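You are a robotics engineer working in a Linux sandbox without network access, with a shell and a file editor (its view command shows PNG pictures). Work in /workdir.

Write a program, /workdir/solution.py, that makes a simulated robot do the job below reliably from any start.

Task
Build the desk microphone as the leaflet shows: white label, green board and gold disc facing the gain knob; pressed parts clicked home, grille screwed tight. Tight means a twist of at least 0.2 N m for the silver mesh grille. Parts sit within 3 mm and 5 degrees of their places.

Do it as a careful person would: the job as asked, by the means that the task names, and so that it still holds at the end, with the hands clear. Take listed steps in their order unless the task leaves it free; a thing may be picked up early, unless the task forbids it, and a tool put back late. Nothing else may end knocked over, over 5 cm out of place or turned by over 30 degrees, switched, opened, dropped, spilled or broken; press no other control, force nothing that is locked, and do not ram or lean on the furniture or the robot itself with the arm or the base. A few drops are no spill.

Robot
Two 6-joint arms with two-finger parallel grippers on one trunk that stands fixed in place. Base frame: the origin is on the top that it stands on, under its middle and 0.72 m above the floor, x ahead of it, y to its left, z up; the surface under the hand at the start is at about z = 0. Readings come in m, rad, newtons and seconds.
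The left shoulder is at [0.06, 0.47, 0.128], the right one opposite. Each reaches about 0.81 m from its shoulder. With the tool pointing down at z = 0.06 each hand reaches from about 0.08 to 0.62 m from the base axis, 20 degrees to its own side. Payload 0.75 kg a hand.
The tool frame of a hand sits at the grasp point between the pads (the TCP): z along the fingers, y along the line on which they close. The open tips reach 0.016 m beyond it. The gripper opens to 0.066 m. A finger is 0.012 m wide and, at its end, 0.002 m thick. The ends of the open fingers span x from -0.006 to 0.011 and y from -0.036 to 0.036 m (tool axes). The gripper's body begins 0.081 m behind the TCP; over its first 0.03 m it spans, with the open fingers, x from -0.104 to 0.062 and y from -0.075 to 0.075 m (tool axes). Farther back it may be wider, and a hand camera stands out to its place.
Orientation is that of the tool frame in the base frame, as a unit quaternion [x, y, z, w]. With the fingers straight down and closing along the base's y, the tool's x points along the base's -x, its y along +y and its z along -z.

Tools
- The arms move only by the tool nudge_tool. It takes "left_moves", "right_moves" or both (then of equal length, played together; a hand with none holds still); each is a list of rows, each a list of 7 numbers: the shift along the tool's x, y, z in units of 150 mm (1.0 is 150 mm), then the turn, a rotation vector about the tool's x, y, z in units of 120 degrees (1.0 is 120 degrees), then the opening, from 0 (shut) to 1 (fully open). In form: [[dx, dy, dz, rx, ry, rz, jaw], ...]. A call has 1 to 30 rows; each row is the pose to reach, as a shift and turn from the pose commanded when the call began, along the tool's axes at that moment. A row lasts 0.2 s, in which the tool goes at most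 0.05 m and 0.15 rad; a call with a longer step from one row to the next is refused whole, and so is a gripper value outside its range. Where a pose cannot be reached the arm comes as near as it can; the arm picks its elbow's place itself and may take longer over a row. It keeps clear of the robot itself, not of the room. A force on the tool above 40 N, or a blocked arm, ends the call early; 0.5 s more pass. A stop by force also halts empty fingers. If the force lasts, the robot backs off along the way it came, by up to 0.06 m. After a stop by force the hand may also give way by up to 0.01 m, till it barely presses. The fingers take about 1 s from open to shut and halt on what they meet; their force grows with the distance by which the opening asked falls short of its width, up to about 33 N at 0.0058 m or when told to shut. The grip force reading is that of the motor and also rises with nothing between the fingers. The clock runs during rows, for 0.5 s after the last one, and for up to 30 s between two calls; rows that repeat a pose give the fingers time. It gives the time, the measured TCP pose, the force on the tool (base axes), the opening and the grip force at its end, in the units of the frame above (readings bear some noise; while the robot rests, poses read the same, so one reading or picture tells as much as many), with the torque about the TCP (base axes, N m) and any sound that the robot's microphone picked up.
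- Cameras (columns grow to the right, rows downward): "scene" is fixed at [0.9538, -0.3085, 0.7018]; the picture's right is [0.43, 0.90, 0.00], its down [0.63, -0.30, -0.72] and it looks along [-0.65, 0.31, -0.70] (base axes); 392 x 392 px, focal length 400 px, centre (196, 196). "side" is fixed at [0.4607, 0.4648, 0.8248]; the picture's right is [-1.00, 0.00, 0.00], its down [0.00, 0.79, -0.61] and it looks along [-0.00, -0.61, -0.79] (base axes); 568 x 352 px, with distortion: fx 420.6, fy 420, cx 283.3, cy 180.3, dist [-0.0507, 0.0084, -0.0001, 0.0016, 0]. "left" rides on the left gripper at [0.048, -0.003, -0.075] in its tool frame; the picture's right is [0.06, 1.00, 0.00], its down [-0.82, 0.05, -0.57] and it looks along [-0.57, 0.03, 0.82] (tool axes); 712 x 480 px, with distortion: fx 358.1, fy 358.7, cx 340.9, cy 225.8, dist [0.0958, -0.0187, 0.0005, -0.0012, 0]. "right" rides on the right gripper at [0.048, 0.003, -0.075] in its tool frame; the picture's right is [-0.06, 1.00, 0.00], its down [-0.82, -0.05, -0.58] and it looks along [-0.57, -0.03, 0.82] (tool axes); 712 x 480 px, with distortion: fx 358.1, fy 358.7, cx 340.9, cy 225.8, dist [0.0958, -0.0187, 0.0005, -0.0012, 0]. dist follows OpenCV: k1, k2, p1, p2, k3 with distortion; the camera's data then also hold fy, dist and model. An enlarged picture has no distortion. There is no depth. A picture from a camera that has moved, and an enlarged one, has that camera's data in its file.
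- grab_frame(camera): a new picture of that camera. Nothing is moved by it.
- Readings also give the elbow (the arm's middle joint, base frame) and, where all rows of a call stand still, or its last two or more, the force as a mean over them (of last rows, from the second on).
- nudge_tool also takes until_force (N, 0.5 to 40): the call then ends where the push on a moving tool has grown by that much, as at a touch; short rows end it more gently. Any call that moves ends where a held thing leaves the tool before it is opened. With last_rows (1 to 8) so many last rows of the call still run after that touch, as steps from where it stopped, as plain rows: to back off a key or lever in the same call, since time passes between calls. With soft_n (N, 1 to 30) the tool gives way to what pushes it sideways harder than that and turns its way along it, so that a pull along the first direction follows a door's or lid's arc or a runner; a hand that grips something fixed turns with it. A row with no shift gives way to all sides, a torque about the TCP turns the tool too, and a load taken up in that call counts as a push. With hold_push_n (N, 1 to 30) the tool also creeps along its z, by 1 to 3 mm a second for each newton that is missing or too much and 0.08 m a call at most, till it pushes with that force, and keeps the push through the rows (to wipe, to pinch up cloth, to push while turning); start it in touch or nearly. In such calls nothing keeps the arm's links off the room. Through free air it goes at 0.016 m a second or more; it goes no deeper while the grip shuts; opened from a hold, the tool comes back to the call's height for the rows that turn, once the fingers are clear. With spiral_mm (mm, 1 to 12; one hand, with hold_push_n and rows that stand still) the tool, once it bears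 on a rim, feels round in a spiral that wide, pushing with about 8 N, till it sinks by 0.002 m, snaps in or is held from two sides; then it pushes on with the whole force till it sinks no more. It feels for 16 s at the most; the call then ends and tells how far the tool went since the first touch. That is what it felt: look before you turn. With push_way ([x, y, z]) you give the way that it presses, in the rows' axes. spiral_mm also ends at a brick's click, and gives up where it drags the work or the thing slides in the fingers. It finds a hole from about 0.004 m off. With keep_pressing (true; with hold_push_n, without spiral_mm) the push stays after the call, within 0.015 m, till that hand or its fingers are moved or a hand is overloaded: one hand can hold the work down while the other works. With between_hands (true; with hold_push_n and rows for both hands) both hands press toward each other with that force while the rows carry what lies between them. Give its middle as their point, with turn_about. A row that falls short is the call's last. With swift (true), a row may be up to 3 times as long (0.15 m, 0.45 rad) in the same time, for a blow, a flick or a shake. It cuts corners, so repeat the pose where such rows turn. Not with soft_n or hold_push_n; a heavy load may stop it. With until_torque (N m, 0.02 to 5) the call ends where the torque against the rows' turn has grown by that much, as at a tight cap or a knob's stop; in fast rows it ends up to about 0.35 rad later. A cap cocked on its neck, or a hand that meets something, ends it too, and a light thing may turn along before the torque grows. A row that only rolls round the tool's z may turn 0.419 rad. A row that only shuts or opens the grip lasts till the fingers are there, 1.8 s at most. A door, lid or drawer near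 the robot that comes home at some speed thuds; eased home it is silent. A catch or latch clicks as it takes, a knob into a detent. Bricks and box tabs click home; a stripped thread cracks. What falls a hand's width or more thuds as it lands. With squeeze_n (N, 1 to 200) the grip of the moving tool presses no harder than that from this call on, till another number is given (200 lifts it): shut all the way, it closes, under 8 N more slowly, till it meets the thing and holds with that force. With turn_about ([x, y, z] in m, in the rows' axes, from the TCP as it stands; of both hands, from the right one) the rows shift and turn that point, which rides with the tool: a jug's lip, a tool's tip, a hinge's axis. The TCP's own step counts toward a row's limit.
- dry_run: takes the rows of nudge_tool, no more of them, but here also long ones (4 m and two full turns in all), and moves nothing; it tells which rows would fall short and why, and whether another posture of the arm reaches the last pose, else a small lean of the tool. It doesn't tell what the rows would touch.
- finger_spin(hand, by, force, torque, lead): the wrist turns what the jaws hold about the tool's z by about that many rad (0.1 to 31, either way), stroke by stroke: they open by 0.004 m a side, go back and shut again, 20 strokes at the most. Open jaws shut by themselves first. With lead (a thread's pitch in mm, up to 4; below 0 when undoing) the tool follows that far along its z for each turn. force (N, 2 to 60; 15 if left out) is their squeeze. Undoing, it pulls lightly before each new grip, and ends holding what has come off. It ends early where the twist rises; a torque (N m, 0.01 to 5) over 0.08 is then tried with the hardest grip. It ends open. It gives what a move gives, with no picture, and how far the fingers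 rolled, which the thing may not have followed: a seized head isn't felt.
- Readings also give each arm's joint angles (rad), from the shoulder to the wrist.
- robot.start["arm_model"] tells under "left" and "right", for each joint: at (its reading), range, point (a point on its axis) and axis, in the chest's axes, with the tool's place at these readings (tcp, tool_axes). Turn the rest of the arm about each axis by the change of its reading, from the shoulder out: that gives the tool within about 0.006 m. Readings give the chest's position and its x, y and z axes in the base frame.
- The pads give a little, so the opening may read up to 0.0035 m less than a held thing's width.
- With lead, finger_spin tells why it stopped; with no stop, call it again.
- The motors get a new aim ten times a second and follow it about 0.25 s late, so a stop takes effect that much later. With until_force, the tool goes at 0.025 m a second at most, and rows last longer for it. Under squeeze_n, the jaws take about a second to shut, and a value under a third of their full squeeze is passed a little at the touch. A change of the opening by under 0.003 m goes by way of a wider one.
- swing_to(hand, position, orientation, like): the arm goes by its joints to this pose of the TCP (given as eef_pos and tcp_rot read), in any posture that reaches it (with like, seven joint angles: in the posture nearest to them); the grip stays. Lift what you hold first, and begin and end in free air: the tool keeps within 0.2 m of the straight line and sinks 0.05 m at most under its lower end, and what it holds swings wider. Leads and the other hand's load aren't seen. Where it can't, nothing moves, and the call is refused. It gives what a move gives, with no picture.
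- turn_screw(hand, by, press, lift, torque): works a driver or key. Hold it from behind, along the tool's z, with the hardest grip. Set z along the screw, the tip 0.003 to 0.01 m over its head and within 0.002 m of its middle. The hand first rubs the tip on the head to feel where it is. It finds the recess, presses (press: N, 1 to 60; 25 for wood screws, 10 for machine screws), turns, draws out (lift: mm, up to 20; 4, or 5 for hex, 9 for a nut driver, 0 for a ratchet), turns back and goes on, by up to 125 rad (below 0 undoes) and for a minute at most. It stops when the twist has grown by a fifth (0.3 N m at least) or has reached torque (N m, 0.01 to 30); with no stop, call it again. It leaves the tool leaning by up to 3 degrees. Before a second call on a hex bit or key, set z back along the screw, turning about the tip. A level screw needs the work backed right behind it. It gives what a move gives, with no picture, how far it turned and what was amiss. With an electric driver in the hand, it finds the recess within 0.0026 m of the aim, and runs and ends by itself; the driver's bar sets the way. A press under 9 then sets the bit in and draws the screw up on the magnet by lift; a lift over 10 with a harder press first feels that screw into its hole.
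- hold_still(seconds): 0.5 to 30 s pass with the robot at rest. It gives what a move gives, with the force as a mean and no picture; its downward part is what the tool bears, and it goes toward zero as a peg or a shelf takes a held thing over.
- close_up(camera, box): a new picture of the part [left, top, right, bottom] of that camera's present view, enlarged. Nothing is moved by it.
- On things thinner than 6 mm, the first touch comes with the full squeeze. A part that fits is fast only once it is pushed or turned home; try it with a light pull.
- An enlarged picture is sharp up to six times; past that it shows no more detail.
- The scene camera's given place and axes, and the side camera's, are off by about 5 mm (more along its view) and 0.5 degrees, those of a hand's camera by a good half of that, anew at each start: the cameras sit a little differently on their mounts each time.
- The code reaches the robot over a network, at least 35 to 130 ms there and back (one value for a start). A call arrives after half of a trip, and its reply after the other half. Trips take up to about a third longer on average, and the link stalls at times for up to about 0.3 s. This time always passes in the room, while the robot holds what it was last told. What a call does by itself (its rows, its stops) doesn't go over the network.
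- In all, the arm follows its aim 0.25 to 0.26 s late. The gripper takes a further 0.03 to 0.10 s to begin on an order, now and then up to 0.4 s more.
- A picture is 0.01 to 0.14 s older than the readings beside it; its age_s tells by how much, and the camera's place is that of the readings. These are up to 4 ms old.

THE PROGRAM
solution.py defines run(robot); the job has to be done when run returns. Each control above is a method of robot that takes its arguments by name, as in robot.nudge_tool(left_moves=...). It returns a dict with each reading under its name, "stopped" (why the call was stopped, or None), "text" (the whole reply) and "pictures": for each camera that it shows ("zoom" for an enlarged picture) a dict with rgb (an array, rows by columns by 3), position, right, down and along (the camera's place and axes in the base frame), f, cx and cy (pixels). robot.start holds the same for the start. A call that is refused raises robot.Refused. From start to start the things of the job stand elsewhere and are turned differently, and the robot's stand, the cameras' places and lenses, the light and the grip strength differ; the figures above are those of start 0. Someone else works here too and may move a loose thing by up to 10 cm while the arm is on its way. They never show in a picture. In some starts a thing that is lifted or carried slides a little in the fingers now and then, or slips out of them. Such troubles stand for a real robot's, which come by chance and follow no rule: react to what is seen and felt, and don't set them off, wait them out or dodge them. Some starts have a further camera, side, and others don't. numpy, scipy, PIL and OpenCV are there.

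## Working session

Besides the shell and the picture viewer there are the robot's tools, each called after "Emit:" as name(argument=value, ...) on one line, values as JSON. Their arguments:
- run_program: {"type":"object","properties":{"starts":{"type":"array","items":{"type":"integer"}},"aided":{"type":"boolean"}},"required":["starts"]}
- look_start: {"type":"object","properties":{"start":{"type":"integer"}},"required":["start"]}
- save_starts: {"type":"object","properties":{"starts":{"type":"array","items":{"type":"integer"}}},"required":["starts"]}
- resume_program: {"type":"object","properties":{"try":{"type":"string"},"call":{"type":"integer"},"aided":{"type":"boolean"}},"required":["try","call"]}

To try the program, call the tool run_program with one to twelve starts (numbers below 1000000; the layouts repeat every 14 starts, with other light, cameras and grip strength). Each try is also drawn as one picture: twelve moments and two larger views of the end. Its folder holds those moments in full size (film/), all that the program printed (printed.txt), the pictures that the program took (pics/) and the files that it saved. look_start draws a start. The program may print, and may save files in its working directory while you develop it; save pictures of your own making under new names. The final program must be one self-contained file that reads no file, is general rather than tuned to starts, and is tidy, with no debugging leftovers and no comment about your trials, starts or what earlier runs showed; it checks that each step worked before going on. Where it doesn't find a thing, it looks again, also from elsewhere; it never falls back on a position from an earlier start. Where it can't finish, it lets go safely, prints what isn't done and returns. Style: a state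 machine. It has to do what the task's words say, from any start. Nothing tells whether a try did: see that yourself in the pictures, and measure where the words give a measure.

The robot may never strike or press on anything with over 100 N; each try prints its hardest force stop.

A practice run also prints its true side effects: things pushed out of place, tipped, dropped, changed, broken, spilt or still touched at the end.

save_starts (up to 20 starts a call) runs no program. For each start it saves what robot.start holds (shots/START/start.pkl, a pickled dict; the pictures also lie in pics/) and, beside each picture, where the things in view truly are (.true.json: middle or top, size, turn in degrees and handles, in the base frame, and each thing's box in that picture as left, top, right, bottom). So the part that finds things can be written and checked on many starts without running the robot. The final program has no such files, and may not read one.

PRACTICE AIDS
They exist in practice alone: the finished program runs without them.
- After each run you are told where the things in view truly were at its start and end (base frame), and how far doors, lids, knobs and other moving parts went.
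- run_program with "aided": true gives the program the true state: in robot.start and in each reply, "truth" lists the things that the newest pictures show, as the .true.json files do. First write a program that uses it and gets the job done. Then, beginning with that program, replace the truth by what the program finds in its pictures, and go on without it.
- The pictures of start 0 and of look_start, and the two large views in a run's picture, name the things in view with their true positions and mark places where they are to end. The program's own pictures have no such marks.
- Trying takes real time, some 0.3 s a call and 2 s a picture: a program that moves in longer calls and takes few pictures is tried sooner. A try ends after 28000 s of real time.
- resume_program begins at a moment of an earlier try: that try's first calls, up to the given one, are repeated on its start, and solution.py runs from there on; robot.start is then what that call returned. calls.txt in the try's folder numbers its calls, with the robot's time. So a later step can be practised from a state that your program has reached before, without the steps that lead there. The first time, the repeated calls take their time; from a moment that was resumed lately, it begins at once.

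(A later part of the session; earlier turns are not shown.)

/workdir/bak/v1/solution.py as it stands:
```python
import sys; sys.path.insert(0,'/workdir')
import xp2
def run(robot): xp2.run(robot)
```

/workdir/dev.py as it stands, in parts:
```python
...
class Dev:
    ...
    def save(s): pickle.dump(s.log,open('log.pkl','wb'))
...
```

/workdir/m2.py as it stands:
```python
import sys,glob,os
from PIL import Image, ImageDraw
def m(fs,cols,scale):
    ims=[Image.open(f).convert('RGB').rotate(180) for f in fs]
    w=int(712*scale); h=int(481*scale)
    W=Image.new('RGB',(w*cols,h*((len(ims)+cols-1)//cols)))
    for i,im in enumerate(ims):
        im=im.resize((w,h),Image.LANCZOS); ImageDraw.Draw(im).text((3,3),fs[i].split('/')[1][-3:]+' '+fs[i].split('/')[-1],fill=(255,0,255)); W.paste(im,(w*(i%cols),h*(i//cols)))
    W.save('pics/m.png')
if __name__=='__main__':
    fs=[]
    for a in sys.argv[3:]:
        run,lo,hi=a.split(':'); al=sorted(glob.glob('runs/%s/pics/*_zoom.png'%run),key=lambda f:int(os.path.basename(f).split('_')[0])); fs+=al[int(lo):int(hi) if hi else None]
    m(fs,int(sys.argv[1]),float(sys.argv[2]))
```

Emit:
run_program(starts=[136,137,138,139,140,141,142,143,144,145,146,147])

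```text
start 136: the program ran to its end; ended at 599 s after 398 calls; force stops 0; side effects: none; picture: runs/058_start136/film.png
truly, at the start (base frame, m): microphone desk stand middle [0.295, 0.008, 0.037], turned 44.0 degrees; blue body tube middle [0.183, -0.214, 0.032], turned 44.0 degrees; gold trim ring middle [0.451, 0.048, 0.012], turned 44.0 degrees; red foam windscreen middle [0.519, 0.114, 0.036], turned 44.0 degrees; orange gain knob middle [0.258, -0.14, 0.014], turned 44.0 degrees; black shock mount middle [0.181, -0.076, 0.023], turned 44.0 degrees; microphone chassis middle [0.113, -0.142, 0.056], turned 44.0 degrees; gold microphone capsule middle [0.382, 0.12, 0.027], turned 44.0 degrees; silver mesh grille middle [0.45, 0.186, 0.036], turned 44.0 degrees; microphone kit board middle [0.323, -0.021, 0.004], turned 44.0 degrees; leaflet middle [0.167, 0.258, 0.133], turned 35.0 degrees; folded purple t-shirt middle [0.502, 0.461, 0.031], turned 46.0 degrees; folded purple t-shirt middle [0.503, 0.453, 0.01], turned 44.0 degrees
truly, at the end (base frame, m): microphone desk stand middle [0.295, 0.008, 0.037], turned 44.0 degrees; blue body tube middle [0.296, 0.008, 0.124], turned -157.0 degrees; gold trim ring middle [0.295, 0.008, 0.154], turned 42.0 degrees; red foam windscreen middle [0.296, 0.008, 0.198], turned 22.0 degrees; orange gain knob middle [0.323, -0.021, 0.032], turned -64.0 degrees; black shock mount middle [0.295, 0.008, 0.073], turned 44.0 degrees; microphone chassis middle [0.295, 0.008, 0.126], turned 44.0 degrees; gold microphone capsule middle [0.295, 0.008, 0.187], turned 45.0 degrees; silver mesh grille middle [0.295, 0.008, 0.188], turned -80.0 degrees; folded purple t-shirt middle [0.502, 0.461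, 0.031], turned 46.0 degrees; teal t-shirt middle [0.341, 0.633, 0.028], its own corners (two of the hem, then the upper outer ends) [[0.296, 0.744, 0.002], [0.303, 0.589, 0.001], [0.302, 0.618, 0.017], [0.371, 0.717, 0.001]], the middle of its top edge [0.374, 0.568, 0.006], 21% lying open; folded purple t-shirt middle [0.503, 0.453, 0.01], turned 44.0 degrees; leaflet middle [0.167, 0.258, 0.133], turned 35.0 degrees
The gain knob is 1.5 mm beside and 1.3 mm above its place, and leans 1.6 degrees.
The gain knob is in place.
The shock mount is 0.4 mm beside and 0.9 mm above its place, and leans 0.2 degrees.
The shock mount is in place.
The chassis is 0.0 mm beside and 0.1 mm above its place, and leans 0.2 degrees.
The chassis is in place.
The body tube is 0.6 mm beside and -0.4 mm above its place, and leans 0.3 degrees.
The body tube is in place.
The trim ring is 0.5 mm beside and 0.0 mm above its place, and leans 0.7 degrees.
The trim ring is in place.
The capsule is 0.5 mm beside and 0.5 mm above its place, and leans 1.1 degrees.
The capsule is in place.
The mesh grille is 1.1 mm beside and 3.6 mm above its place, and leans 0.5 degrees.
The twist reads 0.46 N m.
The mesh grille is 0.2 mm beside and 0.0 mm above its place, and leans 0.3 degrees.
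The mesh grille is in place.
The foam windscreen is 0.8 mm beside and 0.9 mm above its place, and leans 0.6 degrees.
The foam windscreen is in place.
The microphone is built.

start 137: the program ran to its end; ended at 634 s after 414 calls; force stops 0; side effects: none; picture: runs/058_start137/film.png
truly, at the start (base frame, m): microphone desk stand middle [0.351, -0.066, 0.037], turned 135.0 degrees; blue body tube middle [0.573, -0.178, 0.032], turned 135.0 degrees; gold trim ring middle [0.31, 0.089, 0.012], turned 135.0 degrees; red foam windscreen middle [0.243, 0.157, 0.036], turned 135.0 degrees; orange gain knob middle [0.499, -0.103, 0.014], turned 135.0 degrees; black shock mount middle [0.435, -0.18, 0.023], turned 135.0 degrees; microphone chassis middle [0.502, -0.248, 0.056], turned 135.0 degrees; gold microphone capsule middle [0.239, 0.019, 0.027], turned 135.0 degrees; silver mesh grille middle [0.172, 0.087, 0.036], turned 135.0 degrees; leaflet middle [0.23, -0.315, 0.133], turned 138.0 degrees; microphone kit board middle [0.38, -0.038, 0.004], turned 135.0 degrees
truly, at the end (base frame, m): microphone desk stand middle [0.35, -0.069, 0.037], turned 134.0 degrees; blue body tube middle [0.349, -0.069, 0.124], turned 65.0 degrees; gold trim ring middle [0.349, -0.068, 0.154], turned -132.0 degrees; red foam windscreen middle [0.35, -0.069, 0.198], turned -94.0 degrees; orange gain knob middle [0.378, -0.041, 0.032], turned 149.0 degrees; black shock mount middle [0.35, -0.069, 0.073], turned 135.0 degrees; microphone chassis middle [0.35, -0.069, 0.126], turned 134.0 degrees; gold microphone capsule middle [0.35, -0.069, 0.187], turned 133.0 degrees; silver mesh grille middle [0.35, -0.069, 0.188], turned 60.0 degrees;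 leaflet middle [0.23, -0.315, 0.133], turned 138.0 degrees; orange t-shirt middle [0.573, -0.514, 0.028], its own corners (two of the hem, then the upper outer ends) [[0.684, -0.469, 0.002], [0.53, -0.476, 0.001], [0.558, -0.475, 0.017], [0.657, -0.544, 0.001]], the middle of its top edge [0.509, -0.546, 0.006], 21% lying open
The gain knob is 2.9 mm beside and 2.0 mm above its place, and leans 2.7 degrees.
The gain knob is in place.
The shock mount is 0.6 mm beside and 0.9 mm above its place, and leans 0.1 degrees.
The shock mount is in place.
The chassis is 0.1 mm beside and 0.2 mm above its place, and leans 0.1 degrees.
The chassis is in place.
The body tube is 0.6 mm beside and -0.1 mm above its place, and leans 0.1 degrees.
The body tube is in place.
The trim ring is 0.7 mm beside and 0.1 mm above its place, and leans 0.5 degrees.
The trim ring is in place.
The capsule is 0.5 mm beside and 0.5 mm above its place, and leans 0.8 degrees.
The capsule is in place.
The mesh grille is 0.6 mm beside and 2.7 mm above its place, and leans 0.5 degrees.
The twist reads 0.42 N m.
The mesh grille is 0.5 mm beside and -0.5 mm above its place, and leans 0.2 degrees.
The mesh grille is in place.
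The foam windscreen is 0.0 mm beside and 0.7 mm above its place, and leans 0.9 degrees.
The foam windscreen is in place.
The microphone is built.

start 138: the program ran to its end; ended at 726 s after 486 calls; force stops 0; side effects: none; picture: runs/058_start138/film.png
truly, at the start (base frame, m): microphone desk stand middle [0.369, -0.064, 0.037], turned 134.0 degrees; blue body tube middle [0.59, -0.177, 0.032], turned 134.0 degrees; gold trim ring middle [0.329, 0.093, 0.012], turned 134.0 degrees; red foam windscreen middle [0.263, 0.161, 0.036], turned 134.0 degrees; orange gain knob middle [0.517, -0.101, 0.014], turned 134.0 degrees; black shock mount middle [0.452, -0.178, 0.023], turned 134.0 degrees; microphone chassis middle [0.519, -0.246, 0.056], turned 134.0 degrees; gold microphone capsule middle [0.258, 0.023, 0.027], turned 134.0 degrees; silver mesh grille middle [0.191, 0.091, 0.036], turned 134.0 degrees; microphone kit board middle [0.398, -0.036, 0.004], turned 134.0 degrees; leaflet middle [0.147, -0.26, 0.133], turned 137.0 degrees; orange t-shirt middle [0.573, -0.514, 0.028], its own corners (two of the hem, then the upper outer ends) [[0.684, -0.469, 0.002], [0.53, -0.476, 0.001], [0.558, -0.475, 0.017], [0.657, -0.544, 0.001]], the middle of its top edge [0.509, -0.546, 0.006], 21% lying open
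truly, at the end (base frame, m): microphone desk stand middle [0.372, -0.066, 0.037], turned 129.0 degrees; blue body tube middle [0.372, -0.066, 0.124], turned 175.0 degrees; gold trim ring middle [0.371, -0.066, 0.154], turned -132.0 degrees; red foam windscreen middle [0.372, -0.066, 0.198], turned 4.0 degrees; orange gain knob middle [0.403, -0.04, 0.032], turned 142.0 degrees; black shock mount middle [0.372, -0.066, 0.073], turned 130.0 degrees; microphone chassis middle [0.372, -0.066, 0.126], turned 129.0 degrees; gold microphone capsule middle [0.372, -0.066, 0.187], turned 130.0 degrees; silver mesh grille middle [0.372, -0.066, 0.188], turned -79.0 degrees; orange t-shirt middle [0.573, -0.514, 0.028], its own corners (two of the hem, then the upper outer ends) [[0.684, -0.469, 0.002], [0.53, -0.476, 0.001], [0.558, -0.475, 0.017], [0.657, -0.544, 0.001]], the middle of its top edge [0.509, -0.546, 0.006], 21% lying open; leaflet middle [0.147, -0.26, 0.133], turned 137.0 degrees
The gain knob is 0.5 mm beside and 0.2 mm above its place, and leans 1.4 degrees.
The gain knob is in place.
The shock mount is 0.3 mm beside and 0.9 mm above its place, and leans 0.2 degrees.
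The shock mount is in place.
The chassis is 0.0 mm beside and 0.3 mm above its place, and leans 0.1 degrees.
The chassis is in place.
The body tube is 0.8 mm beside and -0.1 mm above its place, and leans 0.1 degrees.
The body tube is in place.
The trim ring is 0.4 mm beside and -0.1 mm above its place, and leans 0.1 degrees.
The trim ring is in place.
The capsule is 0.5 mm beside and 0.2 mm above its place, and leans 0.4 degrees.
The capsule is in place.
The mesh grille is 1.1 mm beside and 3.5 mm above its place, and leans 0.5 degrees.
The twist reads 0.42 N m.
The mesh grille is 0.2 mm beside and 0.1 mm above its place, and leans 0.2 degrees.
The mesh grille is in place.
Setback: the foam windscreen doesn't slide down
Setback: the foam windscreen has slid in the fingers
The foam windscreen is 0.2 mm beside and 1.0 mm above its place, and leans 1.0 degrees.
The foam windscreen is in place.
The microphone is built.

start 139: the program ran to its end; ended at 626 s after 425 calls; force stops 0; side effects: none; picture: runs/058_start139/film.png
truly, at the start (base frame, m): microphone desk stand middle [0.274, -0.014, 0.037], turned 48.0 degrees; blue body tube middle [0.174, -0.241, 0.032], turned 48.0 degrees; gold trim ring middle [0.427, 0.035, 0.012], turned 48.0 degrees; red foam windscreen middle [0.492, 0.105, 0.036], turned 48.0 degrees; orange gain knob middle [0.245, -0.164, 0.014], turned 48.0 degrees; black shock mount middle [0.165, -0.104, 0.023], turned 48.0 degrees; microphone chassis middle [0.101, -0.174, 0.056], turned 48.0 degrees; gold microphone capsule middle [0.354, 0.103, 0.027], turned 48.0 degrees; silver mesh grille middle [0.418, 0.173, 0.036], turned 48.0 degrees; microphone kit board middle [0.303, -0.041, 0.004], turned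 48.0 degrees; leaflet middle [0.153, 0.237, 0.133], turned 48.0 degrees
truly, at the end (base frame, m): microphone desk stand middle [0.273, -0.016, 0.037], turned 47.0 degrees; blue body tube middle [0.273, -0.016, 0.124], turned -91.0 degrees; gold trim ring middle [0.273, -0.016, 0.154], turned 46.0 degrees; red foam windscreen middle [0.273, -0.015, 0.198], turned 25.0 degrees; orange gain knob middle [0.302, -0.043, 0.032], turned -59.0 degrees; black shock mount middle [0.273, -0.016, 0.073], turned 47.0 degrees; microphone chassis middle [0.273, -0.016, 0.126], turned 46.0 degrees; gold microphone capsule middle [0.273, -0.016, 0.187], turned 45.0 degrees; silver mesh grille middle [0.273, -0.016, 0.188], turned -53.0 degrees; folded purple t-shirt middle [0.502, 0.461, 0.031], turned 46.0 degrees; folded purple t-shirt middle [0.503, 0.453, 0.01], turned 44.0 degrees; leaflet middle [0.153, 0.237, 0.133], turned 48.0 degrees
The gain knob is 1.6 mm beside and 1.4 mm above its place, and leans 1.5 degrees.
The gain knob is in place.
The shock mount is 0.3 mm beside and 0.8 mm above its place, and leans 0.2 degrees.
The shock mount is in place.
The chassis is 0.1 mm beside and 0.4 mm above its place, and leans 0.2 degrees.
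The chassis is in place.
The body tube is 0.5 mm beside and -0.3 mm above its place, and leans 0.3 degrees.
The body tube is in place.
The trim ring is 0.7 mm beside and 0.2 mm above its place, and leans 0.3 degrees.
The trim ring is in place.
The capsule is 0.4 mm beside and 0.2 mm above its place, and leans 0.4 degrees.
The capsule is in place.
The mesh grille is 0.8 mm beside and 3.3 mm above its place, and leans 0.6 degrees.
The twist reads 0.46 N m.
The mesh grille is 0.4 mm beside and 0.9 mm above its place, and leans 0.3 degrees.
The mesh grille is in place.
The foam windscreen is 1.1 mm beside and 0.9 mm above its place, and leans 0.7 degrees.
The foam windscreen is in place.
The microphone is built.

start 140: the program ran to its end; ended at 630 s after 425 calls; force stops 0; side effects: none; picture: runs/058_start140/film.png
truly, at the start (base frame, m): microphone desk stand middle [0.36, -0.074, 0.037], turned 136.0 degrees; blue body tube middle [0.584, -0.18, 0.032], turned 136.0 degrees; gold trim ring middle [0.315, 0.081, 0.012], turned 136.0 degrees; red foam windscreen middle [0.247, 0.148, 0.036], turned 136.0 degrees; orange gain knob middle [0.509, -0.107, 0.014], turned 136.0 degrees; black shock mount middle [0.446, -0.186, 0.023], turned 136.0 degrees; microphone chassis middle [0.514, -0.252, 0.056], turned 136.0 degrees; gold microphone capsule middle [0.246, 0.01, 0.027], turned 136.0 degrees; silver mesh grille middle [0.178, 0.076, 0.036], turned 136.0 degrees; leaflet middle [0.199, -0.284, 0.133], turned 129.0 degrees; microphone kit board middle [0.388, -0.045, 0.004], turned 136.0 degrees; orange t-shirt middle [0.573, -0.514, 0.028], its own corners (two of the hem, then the upper outer ends) [[0.684, -0.469, 0.002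], [0.53, -0.476, 0.001], [0.558, -0.475, 0.017], [0.657, -0.544, 0.001]], the middle of its top edge [0.509, -0.546, 0.006], 21% lying open
truly, at the end (base frame, m): microphone desk stand middle [0.359, -0.075, 0.037], turned 136.0 degrees; blue body tube middle [0.359, -0.076, 0.124], turned 174.0 degrees; gold trim ring middle [0.359, -0.076, 0.154], turned -131.0 degrees; red foam windscreen middle [0.359, -0.075, 0.198], turned -102.0 degrees; orange gain knob middle [0.387, -0.047, 0.032], turned 149.0 degrees; black shock mount middle [0.359, -0.075, 0.073], turned 137.0 degrees; microphone chassis middle [0.359, -0.075, 0.126], turned 136.0 degrees; gold microphone capsule middle [0.359, -0.075, 0.187], turned 136.0 degrees; silver mesh grille middle [0.359, -0.075, 0.188], turned 70.0 degrees; leaflet middle [0.199, -0.284, 0.133], turned 129.0 degrees; orange t-shirt middle [0.573, -0.514, 0.028], its own corners (two of the hem, then the upper outer ends) [[0.684, -0.469, 0.002], [0.53, -0.476, 0.001], [0.558, -0.475, 0.017], [0.657, -0.544, 0.001]], the middle of its top edge [0.509, -0.546, 0.006], 21% lying open
The gain knob is 0.3 mm beside and 0.2 mm above its place, and leans 1.1 degrees.
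The gain knob is in place.
The shock mount is 0.4 mm beside and 0.9 mm above its place, and leans 0.1 degrees.
The shock mount is in place.
The chassis is 0.1 mm beside and 0.9 mm above its place, and leans 0.4 degrees.
The chassis is in place.
The body tube is 0.5 mm beside and -0.2 mm above its place, and leans 0.4 degrees.
The body tube is in place.
The trim ring is 0.0 mm beside and 0.4 mm above its place, and leans 0.1 degrees.
The trim ring is in place.
The capsule is 0.9 mm beside and -0.7 mm above its place, and leans 0.3 degrees.
The capsule is in place.
The mesh grille is 1.0 mm beside and 3.7 mm above its place, and leans 0.3 degrees.
The twist reads 0.46 N m.
The mesh grille is 0.5 mm beside and 0.4 mm above its place, and leans 0.4 degrees.
The mesh grille is in place.
The foam windscreen is 0.8 mm beside and 1.2 mm above its place, and leans 0.7 degrees.
The foam windscreen is in place.
The microphone is built.

start 141: the program ran to its end; ended at 593 s after 405 calls; force stops 0; side effects: none; picture: runs/058_start141/film.png
truly, at the start (base frame, m): microphone desk stand middle [0.366, 0.064, 0.037], turned 46.0 degrees; blue body tube middle [0.26, -0.16, 0.032], turned 46.0 degrees; gold trim ring middle [0.521, 0.108, 0.012], turned 46.0 degrees; red foam windscreen middle [0.588, 0.176, 0.036], turned 46.0 degrees; orange gain knob middle [0.333, -0.085, 0.014], turned 46.0 degrees; black shock mount middle [0.254, -0.022, 0.023], turned 46.0 degrees; microphone chassis middle [0.188, -0.09, 0.056], turned 46.0 degrees; gold microphone capsule middle [0.45, 0.178, 0.027], turned 46.0 degrees; silver mesh grille middle [0.516, 0.246, 0.036], turned 46.0 degrees; leaflet middle [0.181, 0.3, 0.133], turned 46.0 degrees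; microphone kit board middle [0.395, 0.036, 0.004], turned 46.0 degrees
truly, at the end (base frame, m): microphone desk stand middle [0.366, 0.064, 0.037], turned 45.0 degrees; blue body tube middle [0.366, 0.064, 0.124], turned 177.0 degrees; gold trim ring middle [0.366, 0.064, 0.154], turned 34.0 degrees; red foam windscreen middle [0.366, 0.064, 0.198], turned 24.0 degrees; orange gain knob middle [0.394, 0.036, 0.032], turned -15.0 degrees; black shock mount middle [0.366, 0.064, 0.073], turned 45.0 degrees; microphone chassis middle [0.366, 0.064, 0.126], turned 45.0 degrees; gold microphone capsule middle [0.366, 0.064, 0.187], turned 45.0 degrees; silver mesh grille middle [0.366, 0.064, 0.188], turned -62.0 degrees; leaflet middle [0.181, 0.3, 0.133], turned 46.0 degrees; folded purple t-shirt middle [0.573, 0.532, 0.031], turned 46.0 degrees; teal t-shirt middle [0.412, 0.704, 0.028], its own corners (two of the hem, then the upper outer ends) [[0.367, 0.815, 0.002], [0.374, 0.66, 0.001], [0.373, 0.689, 0.017], [0.442, 0.787, 0.001]], the middle of its top edge [0.444, 0.639, 0.006], 21% lying open; folded purple t-shirt middle [0.574, 0.523, 0.01], turned 44.0 degrees
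The gain knob is 1.3 mm beside and 0.9 mm above its place, and leans 1.2 degrees.
The gain knob is in place.
The shock mount is 0.5 mm beside and 0.9 mm above its place, and leans 0.0 degrees.
The shock mount is in place.
The chassis is 0.1 mm beside and 0.3 mm above its place, and leans 0.2 degrees.
The chassis is in place.
Setback: the body tube has shifted
The body tube is 0.6 mm beside and -0.0 mm above its place, and leans 0.0 degrees.
The body tube is in place.
The trim ring is 0.5 mm beside and -0.0 mm above its place, and leans 0.1 degrees.
The trim ring is in place.
The capsule is 0.4 mm beside and -0.1 mm above its place, and leans 0.3 degrees.
The capsule is in place.
The mesh grille is 0.8 mm beside and 3.1 mm above its place, and leans 0.3 degrees.
The twist reads 0.45 N m.
The mesh grille is 0.2 mm beside and -0.2 mm above its place, and leans 0.1 degrees.
The mesh grille is in place.
The foam windscreen is 0.4 mm beside and 0.4 mm above its place, and leans 0.1 degrees.
The foam windscreen is in place.
The microphone is built.

start 142: the program ran to its end; ended at 644 s after 436 calls; force stops 0; side effects: none; picture: runs/058_start142/film.png
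truly, at the start (base frame, m): microphone desk stand middle [0.361, -0.073, 0.037], turned 135.0 degrees; blue body tube middle [0.584, -0.182, 0.032], turned 135.0 degrees; gold trim ring middle [0.318, 0.082, 0.012], turned 135.0 degrees; red foam windscreen middle [0.25, 0.149, 0.036], turned 135.0 degrees; orange gain knob middle [0.509, -0.108, 0.014], turned 135.0 degrees; black shock mount middle [0.446, -0.186, 0.023], turned 135.0 degrees; microphone chassis middle [0.513, -0.253, 0.056], turned 135.0 degrees; gold microphone capsule middle [0.247, 0.011, 0.027], turned 135.0 degrees; silver mesh grille middle [0.18, 0.078, 0.036], turned 135.0 degrees; microphone kit board middle [0.389, -0.045, 0.004], turned 135.0 degrees; leaflet middle [0.218, -0.3, 0.133], turned 138.0 degrees
truly, at the end (base frame, m): microphone desk stand middle [0.36, -0.073, 0.037], turned 135.0 degrees; blue body tube middle [0.36, -0.073, 0.124], turned 175.0 degrees; gold trim ring middle [0.36, -0.073, 0.154], turned 104.0 degrees; red foam windscreen middle [0.36, -0.073, 0.198], turned -100.0 degrees; orange gain knob middle [0.388, -0.045, 0.032], turned 147.0 degrees; black shock mount middle [0.36, -0.073, 0.073], turned 135.0 degrees; microphone chassis middle [0.36, -0.073, 0.126], turned 135.0 degrees; gold microphone capsule middle [0.36, -0.073, 0.187], turned 134.0 degrees; silver mesh grille middle [0.36, -0.073, 0.188], turned 51.0 degrees; leaflet middle [0.218, -0.3, 0.133], turned 138.0 degrees; orange t-shirt middle [0.573, -0.514, 0.028], its own corners (two of the hem, then the upper outer ends) [[0.684, -0.469, 0.002], [0.53, -0.476, 0.001], [0.558, -0.475, 0.017], [0.657, -0.544, 0.001]], the middle of its top edge [0.509, -0.546, 0.006], 21% lying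 open
The gain knob is 0.8 mm beside and 0.5 mm above its place, and leans 1.6 degrees.
The gain knob is in place.
The shock mount is 0.5 mm beside and 0.9 mm above its place, and leans 0.1 degrees.
The shock mount is in place.
The chassis is 0.1 mm beside and 0.2 mm above its place, and leans 0.1 degrees.
The chassis is in place.
The body tube is 0.4 mm beside and -0.1 mm above its place, and leans 0.0 degrees.
The body tube is in place.
Setback: the camera has lost the trim ring
Setback: the trim ring isn't where it was
The trim ring is 0.2 mm beside and 0.2 mm above its place, and leans 0.1 degrees.
The trim ring is in place.
The capsule is 0.1 mm beside and 0.8 mm above its place, and leans 0.5 degrees.
The capsule is in place.
The mesh grille is 0.5 mm beside and 3.3 mm above its place, and leans 0.6 degrees.
The twist reads 0.44 N m.
The mesh grille is 0.2 mm beside and 0.1 mm above its place, and leans 0.2 degrees.
The mesh grille is in place.
The foam windscreen is 0.6 mm beside and 0.7 mm above its place, and leans 0.7 degrees.
The foam windscreen is in place.
The microphone is built.

start 143: the program ran to its end; ended at 631 s after 441 calls; force stops 0; side effects: none; picture: runs/058_start143/film.png
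truly, at the start (base frame, m): microphone desk stand middle [0.368, -0.073, 0.037], turned 132.0 degrees; blue body tube middle [0.585, -0.194, 0.032], turned 132.0 degrees; gold trim ring middle [0.333, 0.084, 0.012], turned 132.0 degrees; red foam windscreen middle [0.269, 0.155, 0.036], turned 132.0 degrees; orange gain knob middle [0.514, -0.116, 0.014], turned 132.0 degrees; black shock mount middle [0.447, -0.19, 0.023], turned 132.0 degrees; microphone chassis middle [0.511, -0.261, 0.056], turned 132.0 degrees; gold microphone capsule middle [0.259, 0.017, 0.027], turned 132.0 degrees; silver mesh grille middle [0.195, 0.087, 0.036], turned 132.0 degrees; leaflet middle [0.166, -0.277, 0.133], turned 144.0 degrees; microphone kit board middle [0.397, -0.046, 0.004], turned 132.0 degrees; orange t-shirt middle [0.573, -0.514, 0.028], its own corners (two of the hem, then the upper outer ends) [[0.684, -0.469, 0.002], [0.53, -0.476, 0.001], [0.558, -0.475, 0.017], [0.657, -0.544, 0.001]], the middle of its top edge [0.509, -0.546, 0.006], 21% lying open
truly, at the end (base frame, m): microphone desk stand middle [0.367, -0.074, 0.037], turned 132.0 degrees; blue body tube middle [0.366, -0.074, 0.124], turned -159.0 degrees; gold trim ring middle [0.366, -0.074, 0.154], turned -140.0 degrees; red foam windscreen middle [0.367, -0.074, 0.198], turned 0.0 degrees; orange gain knob middle [0.396, -0.047, 0.032], turned 147.0 degrees; black shock mount middle [0.367, -0.074, 0.073], turned 132.0 degrees; microphone chassis middle [0.367, -0.074, 0.126], turned 130.0 degrees; gold microphone capsule middle [0.367, -0.074, 0.187], turned 131.0 degrees; silver mesh grille middle [0.367, -0.074, 0.188], turned 69.0 degrees; leaflet middle [0.166, -0.277, 0.133],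 turned 144.0 degrees; orange t-shirt middle [0.573, -0.514, 0.028], its own corners (two of the hem, then the upper outer ends) [[0.684, -0.469, 0.002], [0.53, -0.476, 0.001], [0.558, -0.475, 0.017], [0.657, -0.544, 0.001]], the middle of its top edge [0.509, -0.546, 0.006], 21% lying open
The gain knob is 0.8 mm beside and 0.6 mm above its place, and leans 0.2 degrees.
Setback: the gain knob isn't home
The gain knob is 0.8 mm beside and 0.7 mm above its place, and leans 0.3 degrees.
The gain knob is in place.
The shock mount is 0.4 mm beside and 0.9 mm above its place, and leans 0.1 degrees.
The shock mount is in place.
The chassis is 0.1 mm beside and 0.5 mm above its place, and leans 0.1 degrees.
The chassis is in place.
The body tube is 0.6 mm beside and 0.0 mm above its place, and leans 0.1 degrees.
The body tube is in place.
The trim ring is 0.7 mm beside and 0.1 mm above its place, and leans 0.6 degrees.
The trim ring is in place.
The capsule is 0.5 mm beside and -0.3 mm above its place, and leans 0.2 degrees.
The capsule is in place.
The mesh grille is 0.7 mm beside and 3.2 mm above its place, and leans 0.3 degrees.
The twist reads 0.45 N m.
The mesh grille is 0.5 mm beside and -0.4 mm above its place, and leans 0.1 degrees.
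The mesh grille is in place.
The foam windscreen is 0.5 mm beside and 1.1 mm above its place, and leans 1.2 degrees.
The foam windscreen is in place.
The microphone is built.

start 144: the program ran to its end; ended at 637 s after 414 calls; force stops 0; side effects: none; picture: runs/058_start144/film.png
truly, at the start (base frame, m): microphone desk stand middle [0.374, -0.082, 0.037], turned 137.0 degrees; blue body tube middle [0.601, -0.182, 0.032], turned 137.0 degrees; gold trim ring middle [0.325, 0.071, 0.012], turned 137.0 degrees; red foam windscreen middle [0.255, 0.136, 0.036], turned 137.0 degrees; orange gain knob middle [0.524, -0.111, 0.014], turned 137.0 degrees; black shock mount middle [0.463, -0.192, 0.023], turned 137.0 degrees; microphone chassis middle [0.533, -0.256, 0.056], turned 137.0 degrees; gold microphone capsule middle [0.257, -0.002, 0.027], turned 137.0 degrees; silver mesh grille middle [0.187, 0.062, 0.036], turned 137.0 degrees; leaflet middle [0.247, -0.323, 0.133], turned 138.0 degrees; microphone kit board middle [0.401, -0.053, 0.004], turned 137.0 degrees
truly, at the end (base frame, m): microphone desk stand middle [0.373, -0.082, 0.037], turned 137.0 degrees; blue body tube middle [0.373, -0.083, 0.124], turned 66.0 degrees; gold trim ring middle [0.373, -0.083, 0.154], turned -131.0 degrees; red foam windscreen middle [0.374, -0.082, 0.198], turned -102.0 degrees; orange gain knob middle [0.401, -0.053, 0.032], turned 147.0 degrees; black shock mount middle [0.373, -0.082, 0.073], turned 137.0 degrees; microphone chassis middle [0.373, -0.082, 0.126], turned 137.0 degrees; gold microphone capsule middle [0.373, -0.082, 0.187], turned 137.0 degrees; silver mesh grille middle [0.373, -0.082, 0.188], turned 56.0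 degrees; leaflet middle [0.247, -0.323, 0.133], turned 138.0 degrees; orange t-shirt middle [0.573, -0.514, 0.028], its own corners (two of the hem, then the upper outer ends) [[0.684, -0.469, 0.002], [0.53, -0.476, 0.001], [0.558, -0.475, 0.017], [0.657, -0.544, 0.001]], the middle of its top edge [0.509, -0.546, 0.006], 21% lying open
The gain knob is 0.4 mm beside and 0.2 mm above its place, and leans 1.1 degrees.
The gain knob is in place.
The shock mount is 0.3 mm beside and 0.9 mm above its place, and leans 0.1 degrees.
The shock mount is in place.
The chassis is 0.1 mm beside and 0.6 mm above its place, and leans 0.3 degrees.
The chassis is in place.
The body tube is 0.2 mm beside and -0.2 mm above its place, and leans 0.5 degrees.
The body tube is in place.
The trim ring is 0.4 mm beside and 0.3 mm above its place, and leans 0.1 degrees.
The trim ring is in place.
The capsule is 0.4 mm beside and -0.0 mm above its place, and leans 0.1 degrees.
The capsule is in place.
The mesh grille is 0.7 mm beside and 3.7 mm above its place, and leans 0.4 degrees.
The twist reads 0.51 N m.
The mesh grille is 0.1 mm beside and 0.3 mm above its place, and leans 0.2 degrees.
The mesh grille is in place.
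The foam windscreen is 1.1 mm beside and 0.9 mm above its place, and leans 0.8 degrees.
The foam windscreen is in place.
The microphone is built.

start 145: the program ran to its end; ended at 627 s after 422 calls; force stops 0; side effects: none; picture: runs/058_start145/film.png
truly, at the start (base frame, m): microphone desk stand middle [0.352, -0.055, 0.037], turned 134.0 degrees; blue body tube middle [0.573, -0.167, 0.032], turned 134.0 degrees; gold trim ring middle [0.312, 0.101, 0.012], turned 134.0 degrees; red foam windscreen middle [0.245, 0.169, 0.036], turned 134.0 degrees; orange gain knob middle [0.5, -0.092, 0.014], turned 134.0 degrees; black shock mount middle [0.436, -0.169, 0.023], turned 134.0 degrees; microphone chassis middle [0.502, -0.237, 0.056], turned 134.0 degrees; gold microphone capsule middle [0.24, 0.031, 0.027], turned 134.0 degrees; silver mesh grille middle [0.174, 0.099, 0.036], turned 134.0 degrees; leaflet middle [0.199, -0.311, 0.133], turned 147.0 degrees; microphone kit board middle [0.381, -0.027, 0.004], turned 134.0 degrees
truly, at the end (base frame, m): microphone desk stand middle [0.353, -0.062, 0.037], turned 128.0 degrees; blue body tube middle [0.352, -0.062, 0.124], turned -162.0 degrees; gold trim ring middle [0.353, -0.061, 0.154], turned -126.0 degrees; red foam windscreen middle [0.353, -0.062, 0.198], turned -91.0 degrees; orange gain knob middle [0.384, -0.037, 0.032], turned 142.0 degrees; black shock mount middle [0.353, -0.062, 0.073], turned 129.0 degrees; microphone chassis middle [0.353, -0.062, 0.126], turned 128.0 degrees; gold microphone capsule middle [0.353, -0.062, 0.187], turned 128.0 degrees; silver mesh grille middle [0.353, -0.062, 0.188], turned 55.0 degrees; leaflet middle [0.199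, -0.311, 0.133], turned 147.0 degrees; orange t-shirt middle [0.573, -0.514, 0.028], its own corners (two of the hem, then the upper outer ends) [[0.684, -0.469, 0.002], [0.53, -0.476, 0.001], [0.558, -0.475, 0.017], [0.657, -0.544, 0.001]], the middle of its top edge [0.509, -0.546, 0.006], 21% lying open
The gain knob is 2.9 mm beside and 2.1 mm above its place, and leans 2.7 degrees.
The gain knob is in place.
The shock mount is 0.4 mm beside and 1.0 mm above its place, and leans 0.1 degrees.
The shock mount is in place.
The chassis is 0.0 mm beside and 0.4 mm above its place, and leans 0.2 degrees.
The chassis is in place.
The body tube is 0.7 mm beside and 0.1 mm above its place, and leans 0.1 degrees.
The body tube is in place.
The trim ring is 0.4 mm beside and 0.2 mm above its place, and leans 0.5 degrees.
The trim ring is in place.
The capsule is 0.2 mm beside and -0.0 mm above its place, and leans 0.2 degrees.
The capsule is in place.
The mesh grille is 0.5 mm beside and 2.9 mm above its place, and leans 0.6 degrees.
The twist reads 0.43 N m.
The mesh grille is 0.1 mm beside and -0.5 mm above its place, and leans 0.0 degrees.
The mesh grille is in place.
The foam windscreen is 1.1 mm beside and -0.5 mm above its place, and leans 0.9 degrees.
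The foam windscreen is in place.
The microphone is built.

start 146: the program ran to its end; ended at 624 s after 416 calls; force stops 0; side effects: none; picture: runs/058_start146/film.png
truly, at the start (base frame, m): microphone desk stand middle [0.293, 0.001, 0.037], turned 44.0 degrees; blue body tube middle [0.18, -0.22, 0.032], turned 44.0 degrees; gold trim ring middle [0.449, 0.041, 0.012], turned 44.0 degrees; red foam windscreen middle [0.518, 0.107, 0.036], turned 44.0 degrees; orange gain knob middle [0.255, -0.147, 0.014], turned 44.0 degrees; black shock mount middle [0.179, -0.082, 0.023], turned 44.0 degrees; microphone chassis middle [0.11, -0.148, 0.056], turned 44.0 degrees; gold microphone capsule middle [0.38, 0.113, 0.027], turned 44.0 degrees; silver mesh grille middle [0.448, 0.179, 0.036], turned 44.0 degrees; microphone kit board middle [0.321, -0.028, 0.004], turned 44.0 degrees; leaflet middle [0.165, 0.273, 0.133], turned 38.0 degrees; folded purple t-shirt middle [0.502, 0.461, 0.031], turned 46.0 degrees; folded purple t-shirt middle [0.503, 0.453, 0.01], turned 44.0 degrees
truly, at the end (base frame, m): microphone desk stand middle [0.29, 0.005, 0.037], turned 39.0 degrees; blue body tube middle [0.291, 0.005, 0.124], turned -173.0 degrees; gold trim ring middle [0.291, 0.005, 0.154], turned 37.0 degrees; red foam windscreen middle [0.29, 0.004, 0.198], turned 61.0 degrees; orange gain knob middle [0.316, -0.026, 0.032], turned -69.0 degrees; black shock mount middle [0.29, 0.005, 0.073], turned 39.0 degrees; microphone chassis middle [0.29, 0.005, 0.126], turned 39.0 degrees; gold microphone capsule middle [0.29, 0.005, 0.187], turned 41.0 degrees; silver mesh grille middle [0.29, 0.005, 0.188], turned -72.0 degrees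; folded purple t-shirt middle [0.502, 0.461, 0.031], turned 46.0 degrees; folded purple t-shirt middle [0.503, 0.453, 0.01], turned 44.0 degrees; leaflet middle [0.165, 0.273, 0.133], turned 38.0 degrees
The gain knob is 1.6 mm beside and 1.5 mm above its place, and leans 1.9 degrees.
The gain knob is in place.
The shock mount is 0.4 mm beside and 0.9 mm above its place, and leans 0.2 degrees.
The shock mount is in place.
The chassis is 0.1 mm beside and 0.4 mm above its place, and leans 0.2 degrees.
The chassis is in place.
The body tube is 0.7 mm beside and -0.2 mm above its place, and leans 0.3 degrees.
The body tube is in place.
The trim ring is 1.5 mm beside and -0.5 mm above its place, and leans 0.1 degrees.
The trim ring is in place.
The capsule is 0.6 mm beside and 0.3 mm above its place, and leans 0.6 degrees.
The capsule is in place.
The mesh grille is 0.9 mm beside and 3.8 mm above its place, and leans 0.3 degrees.
The twist reads 0.48 N m.
The mesh grille is 0.5 mm beside and 0.3 mm above its place, and leans 0.2 degrees.
The mesh grille is in place.
The foam windscreen is 0.9 mm beside and 0.7 mm above its place, and leans 0.3 degrees.
The foam windscreen is in place.
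The microphone is built.

start 147: the program ran to its end; ended at 621 s after 418 calls; force stops 0; side effects: none; picture: runs/058_start147/film.png
truly, at the start (base frame, m): microphone desk stand middle [0.374, -0.068, 0.037], turned 134.0 degrees; blue body tube middle [0.595, -0.181, 0.032], turned 134.0 degrees; gold trim ring middle [0.334, 0.088, 0.012], turned 134.0 degrees; red foam windscreen middle [0.268, 0.156, 0.036], turned 134.0 degrees; orange gain knob middle [0.522, -0.106, 0.014], turned 134.0 degrees; black shock mount middle [0.457, -0.183, 0.023], turned 134.0 degrees; microphone chassis middle [0.523, -0.251, 0.056], turned 134.0 degrees; gold microphone capsule middle [0.262, 0.018, 0.027], turned 134.0 degrees; silver mesh grille middle [0.196, 0.087, 0.036], turned 134.0 degrees; leaflet middle [0.181, -0.269, 0.133], turned 137.0 degrees; microphone kit board middle [0.402, -0.04, 0.004], turned 134.0 degrees; orange t-shirt middle [0.573, -0.514, 0.028], its own corners (two of the hem, then the upper outer ends) [[0.684, -0.469, 0.002], [0.53, -0.476, 0.001], [0.558, -0.475, 0.017], [0.657, -0.544, 0.001]], the middle of its top edge [0.509, -0.546, 0.006], 21% lying open
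truly, at the end (base frame, m): microphone desk stand middle [0.373, -0.07, 0.037], turned 132.0 degrees; blue body tube middle [0.373, -0.07, 0.124], turned -173.0 degrees; gold trim ring middle [0.373, -0.07, 0.154], turned -133.0 degrees; red foam windscreen middle [0.374, -0.07, 0.198], turned -2.0 degrees; orange gain knob middle [0.403, -0.043, 0.032], turned 146.0 degrees; black shock mount middle [0.373, -0.07, 0.073], turned 133.0 degrees; microphone chassis middle [0.373, -0.07, 0.126], turned 132.0 degrees; gold microphone capsule middle [0.373, -0.07, 0.187], turned 133.0 degrees; silver mesh grille middle [0.373, -0.07, 0.188], turned 55.0 degrees; leaflet middle [0.181, -0.269, 0.133], turned 137.0 degrees; orange t-shirt middle [0.573, -0.514, 0.028], its own corners (two of the hem, then the upper outer ends) [[0.684, -0.469, 0.002], [0.53, -0.476, 0.001], [0.558, -0.475, 0.017], [0.657, -0.544, 0.001]], the middle of its top edge [0.509, -0.546, 0.006], 21% lying open
The gain knob is 0.8 mm beside and 0.5 mm above its place, and leans 1.3 degrees.
The gain knob is in place.
The shock mount is 0.4 mm beside and 0.9 mm above its place, and leans 0.1 degrees.
The shock mount is in place.
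The chassis is 0.1 mm beside and 0.4 mm above its place, and leans 0.1 degrees.
The chassis is in place.
Setback: the body tube has shifted
The body tube is 0.6 mm beside and -0.0 mm above its place, and leans 0.2 degrees.
The body tube is in place.
The trim ring is 0.7 mm beside and 0.1 mm above its place, and leans 0.5 degrees.
The trim ring is in place.
The capsule is 0.6 mm beside and -0.1 mm above its place, and leans 0.3 degrees.
The capsule is in place.
The mesh grille is 0.9 mm beside and 3.0 mm above its place, and leans 0.4 degrees.
The twist reads 0.42 N m.
The mesh grille is 0.4 mm beside and -0.2 mm above its place, and leans 0.2 degrees.
The mesh grille is in place.
The foam windscreen is 0.2 mm beside and 0.4 mm above its place, and leans 0.5 degrees.
The foam windscreen is in place.
The microphone is built.
```

```bash
cd /workdir; python3 - <<'EOF'
import glob
from PIL import Image, ImageDraw
W=Image.new('RGB',(4*392,3*392))
for i,s in enumerate(range(136,148)):
    f=sorted(glob.glob('runs/058_start%d/film/*.png'%s))[-1]; im=Image.open(f).convert('RGB').resize((392,392)); ImageDraw.Draw(im).text((3,3),str(s),fill=(255,0,255)); W.paste(im,(392*(i%4),392*(i//4)))
W.save('pics/ends.png')
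EOF
cmp solution.py bak/v9/solution.py && echo same
```

```text
same
```

View /workdir/pics/ends.png

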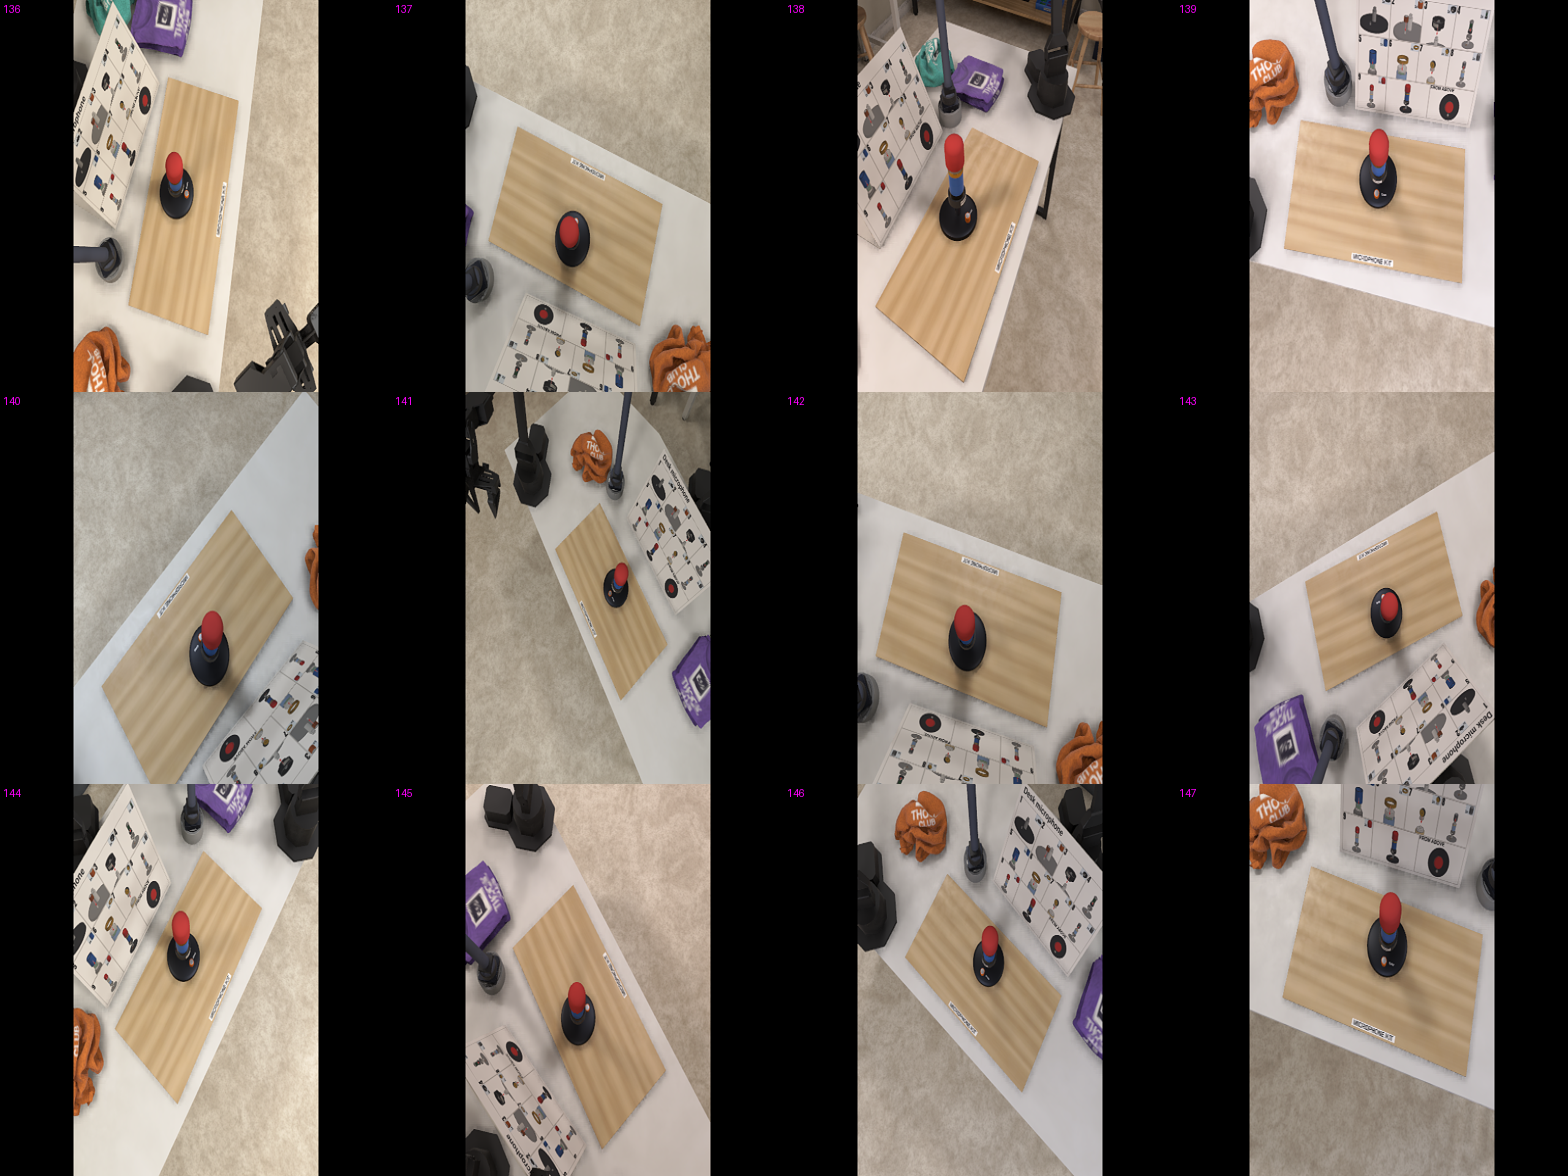

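View /workdir/runs/058_start145/film.png

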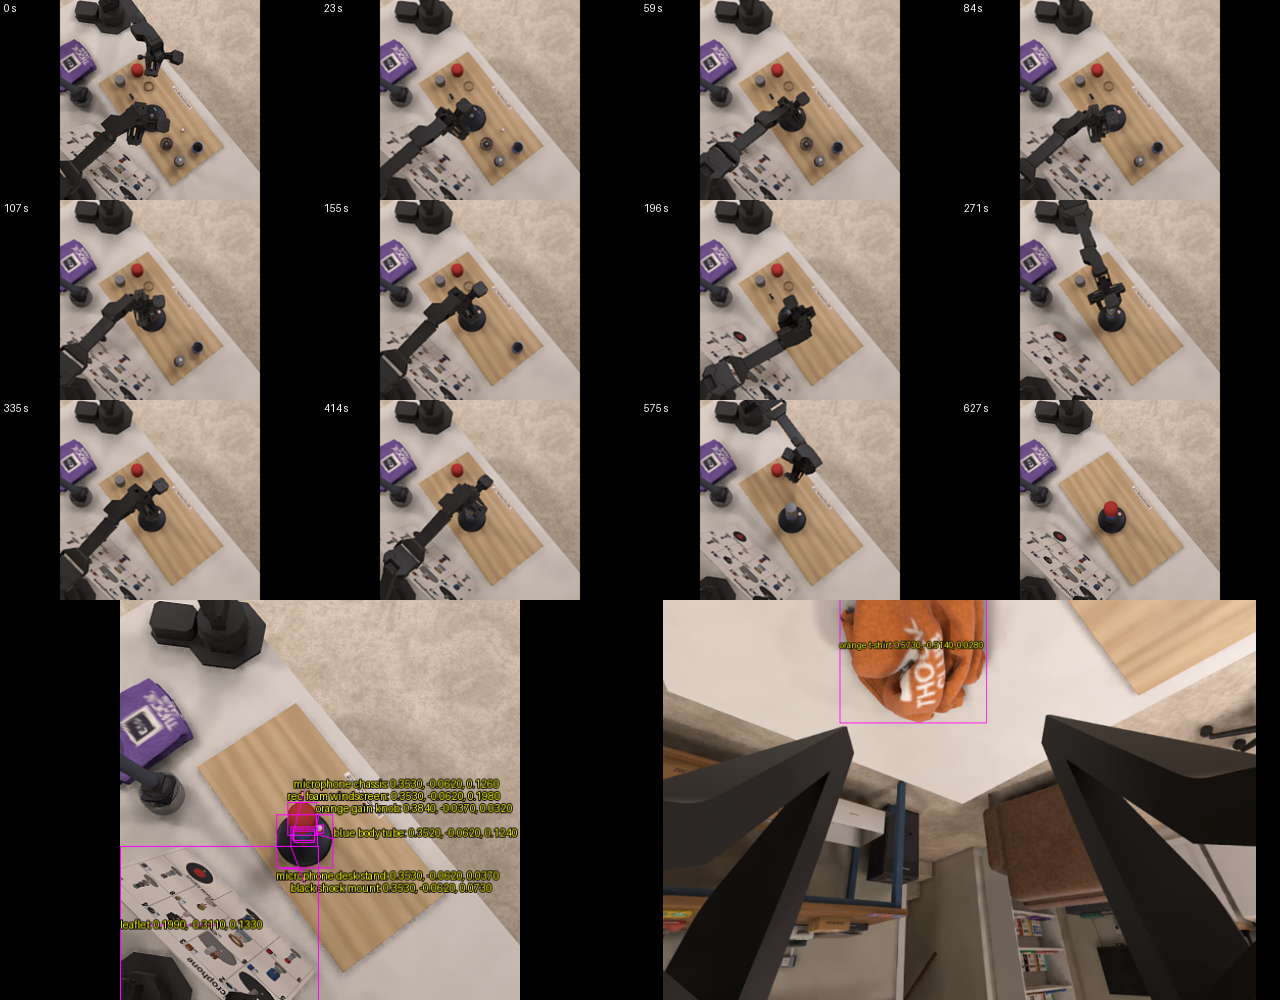

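```bash
cd /workdir && python3 - <<'EOF'
import glob,numpy as np
from PIL import Image, ImageDraw
rows=[]
for run in ('058_start145','058_start146','058_start138'):
    fs=sorted(glob.glob('runs/%s/film/*.png'%run)); ims=[np.array(Image.open(f).convert('RGB')).astype(int) for f in fs]; row=[]
    for a,b in ((0,9),(9,10),(10,11)):
        d=np.clip(128+2*(ims[b]-ims[a]).mean(2),0,255).astype(np.uint8); im=Image.fromarray(d).convert('RGB').resize((470,470)); ImageDraw.Draw(im).text((3,3),run[-3:]+' '+fs[a].split('/')[-1]+' -> '+fs[b].split('/')[-1],fill=(255,0,255)); row.append(np.array(im))
    rows.append(np.concatenate(row,1))
Image.fromarray(np.concatenate(rows)).save('pics/d.png')
EOF
python3 m2.py 6 0.33 058_start138:-42:; cp pics/m.png pics/m138.png; sed -n '30,110p' runs/058_start143/calls.txt | awk '{printf "%s:%s%s ", $1,$2,substr($4,1,1)}'
```

```text
30:23.4c 31:26.2n 32:26.2c 33:28.3n 34:28.4c 35:30.2n 36:30.2c 37:31.3n 38:32.2n 39:34.0n 40:34.0c 41:35.7n 42:37.8n 43:37.8c 44:41.3n 45:41.4c 46:41.5c 47:44.7n 48:44.7c 49:47.3n 50:47.3c 51:49.4n 52:49.4c 53:51.3n 54:51.3c 55:53.2n 56:53.2c 57:54.7n 58:56.2n 59:58.4n 60:61.2n 61:61.3c 62:61.5c 63:64.3n 64:64.4c 65:66.3n 66:66.3c 67:67.4n 68:69.0n 69:69.7n 70:70.5n 71:70.5c 72:72.2n 73:72.2c 74:73.9n 75:75.5n 76:77.7n 77:80.3n 78:80.3c 79:80.5c 80:84.0n 81:84.0c 82:86.4n 83:86.4c 84:88.7n 85:88.8c 86:90.1n 87:91.6n 88:92.4n 89:92.4c 90:94.1n 91:96.2n 92:96.3c 93:100.6n 94:100.7c 95:101.2c 96:104.2n 97:104.2c 98:105.7n 99:106.8n 100:107.7n 101:108.7n 102:108.7c 103:111.0n 104:111.1c 105:113.1n 106:113.1c 107:115.3n 108:115.3c 109:117.1n 110:118.5n 
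```

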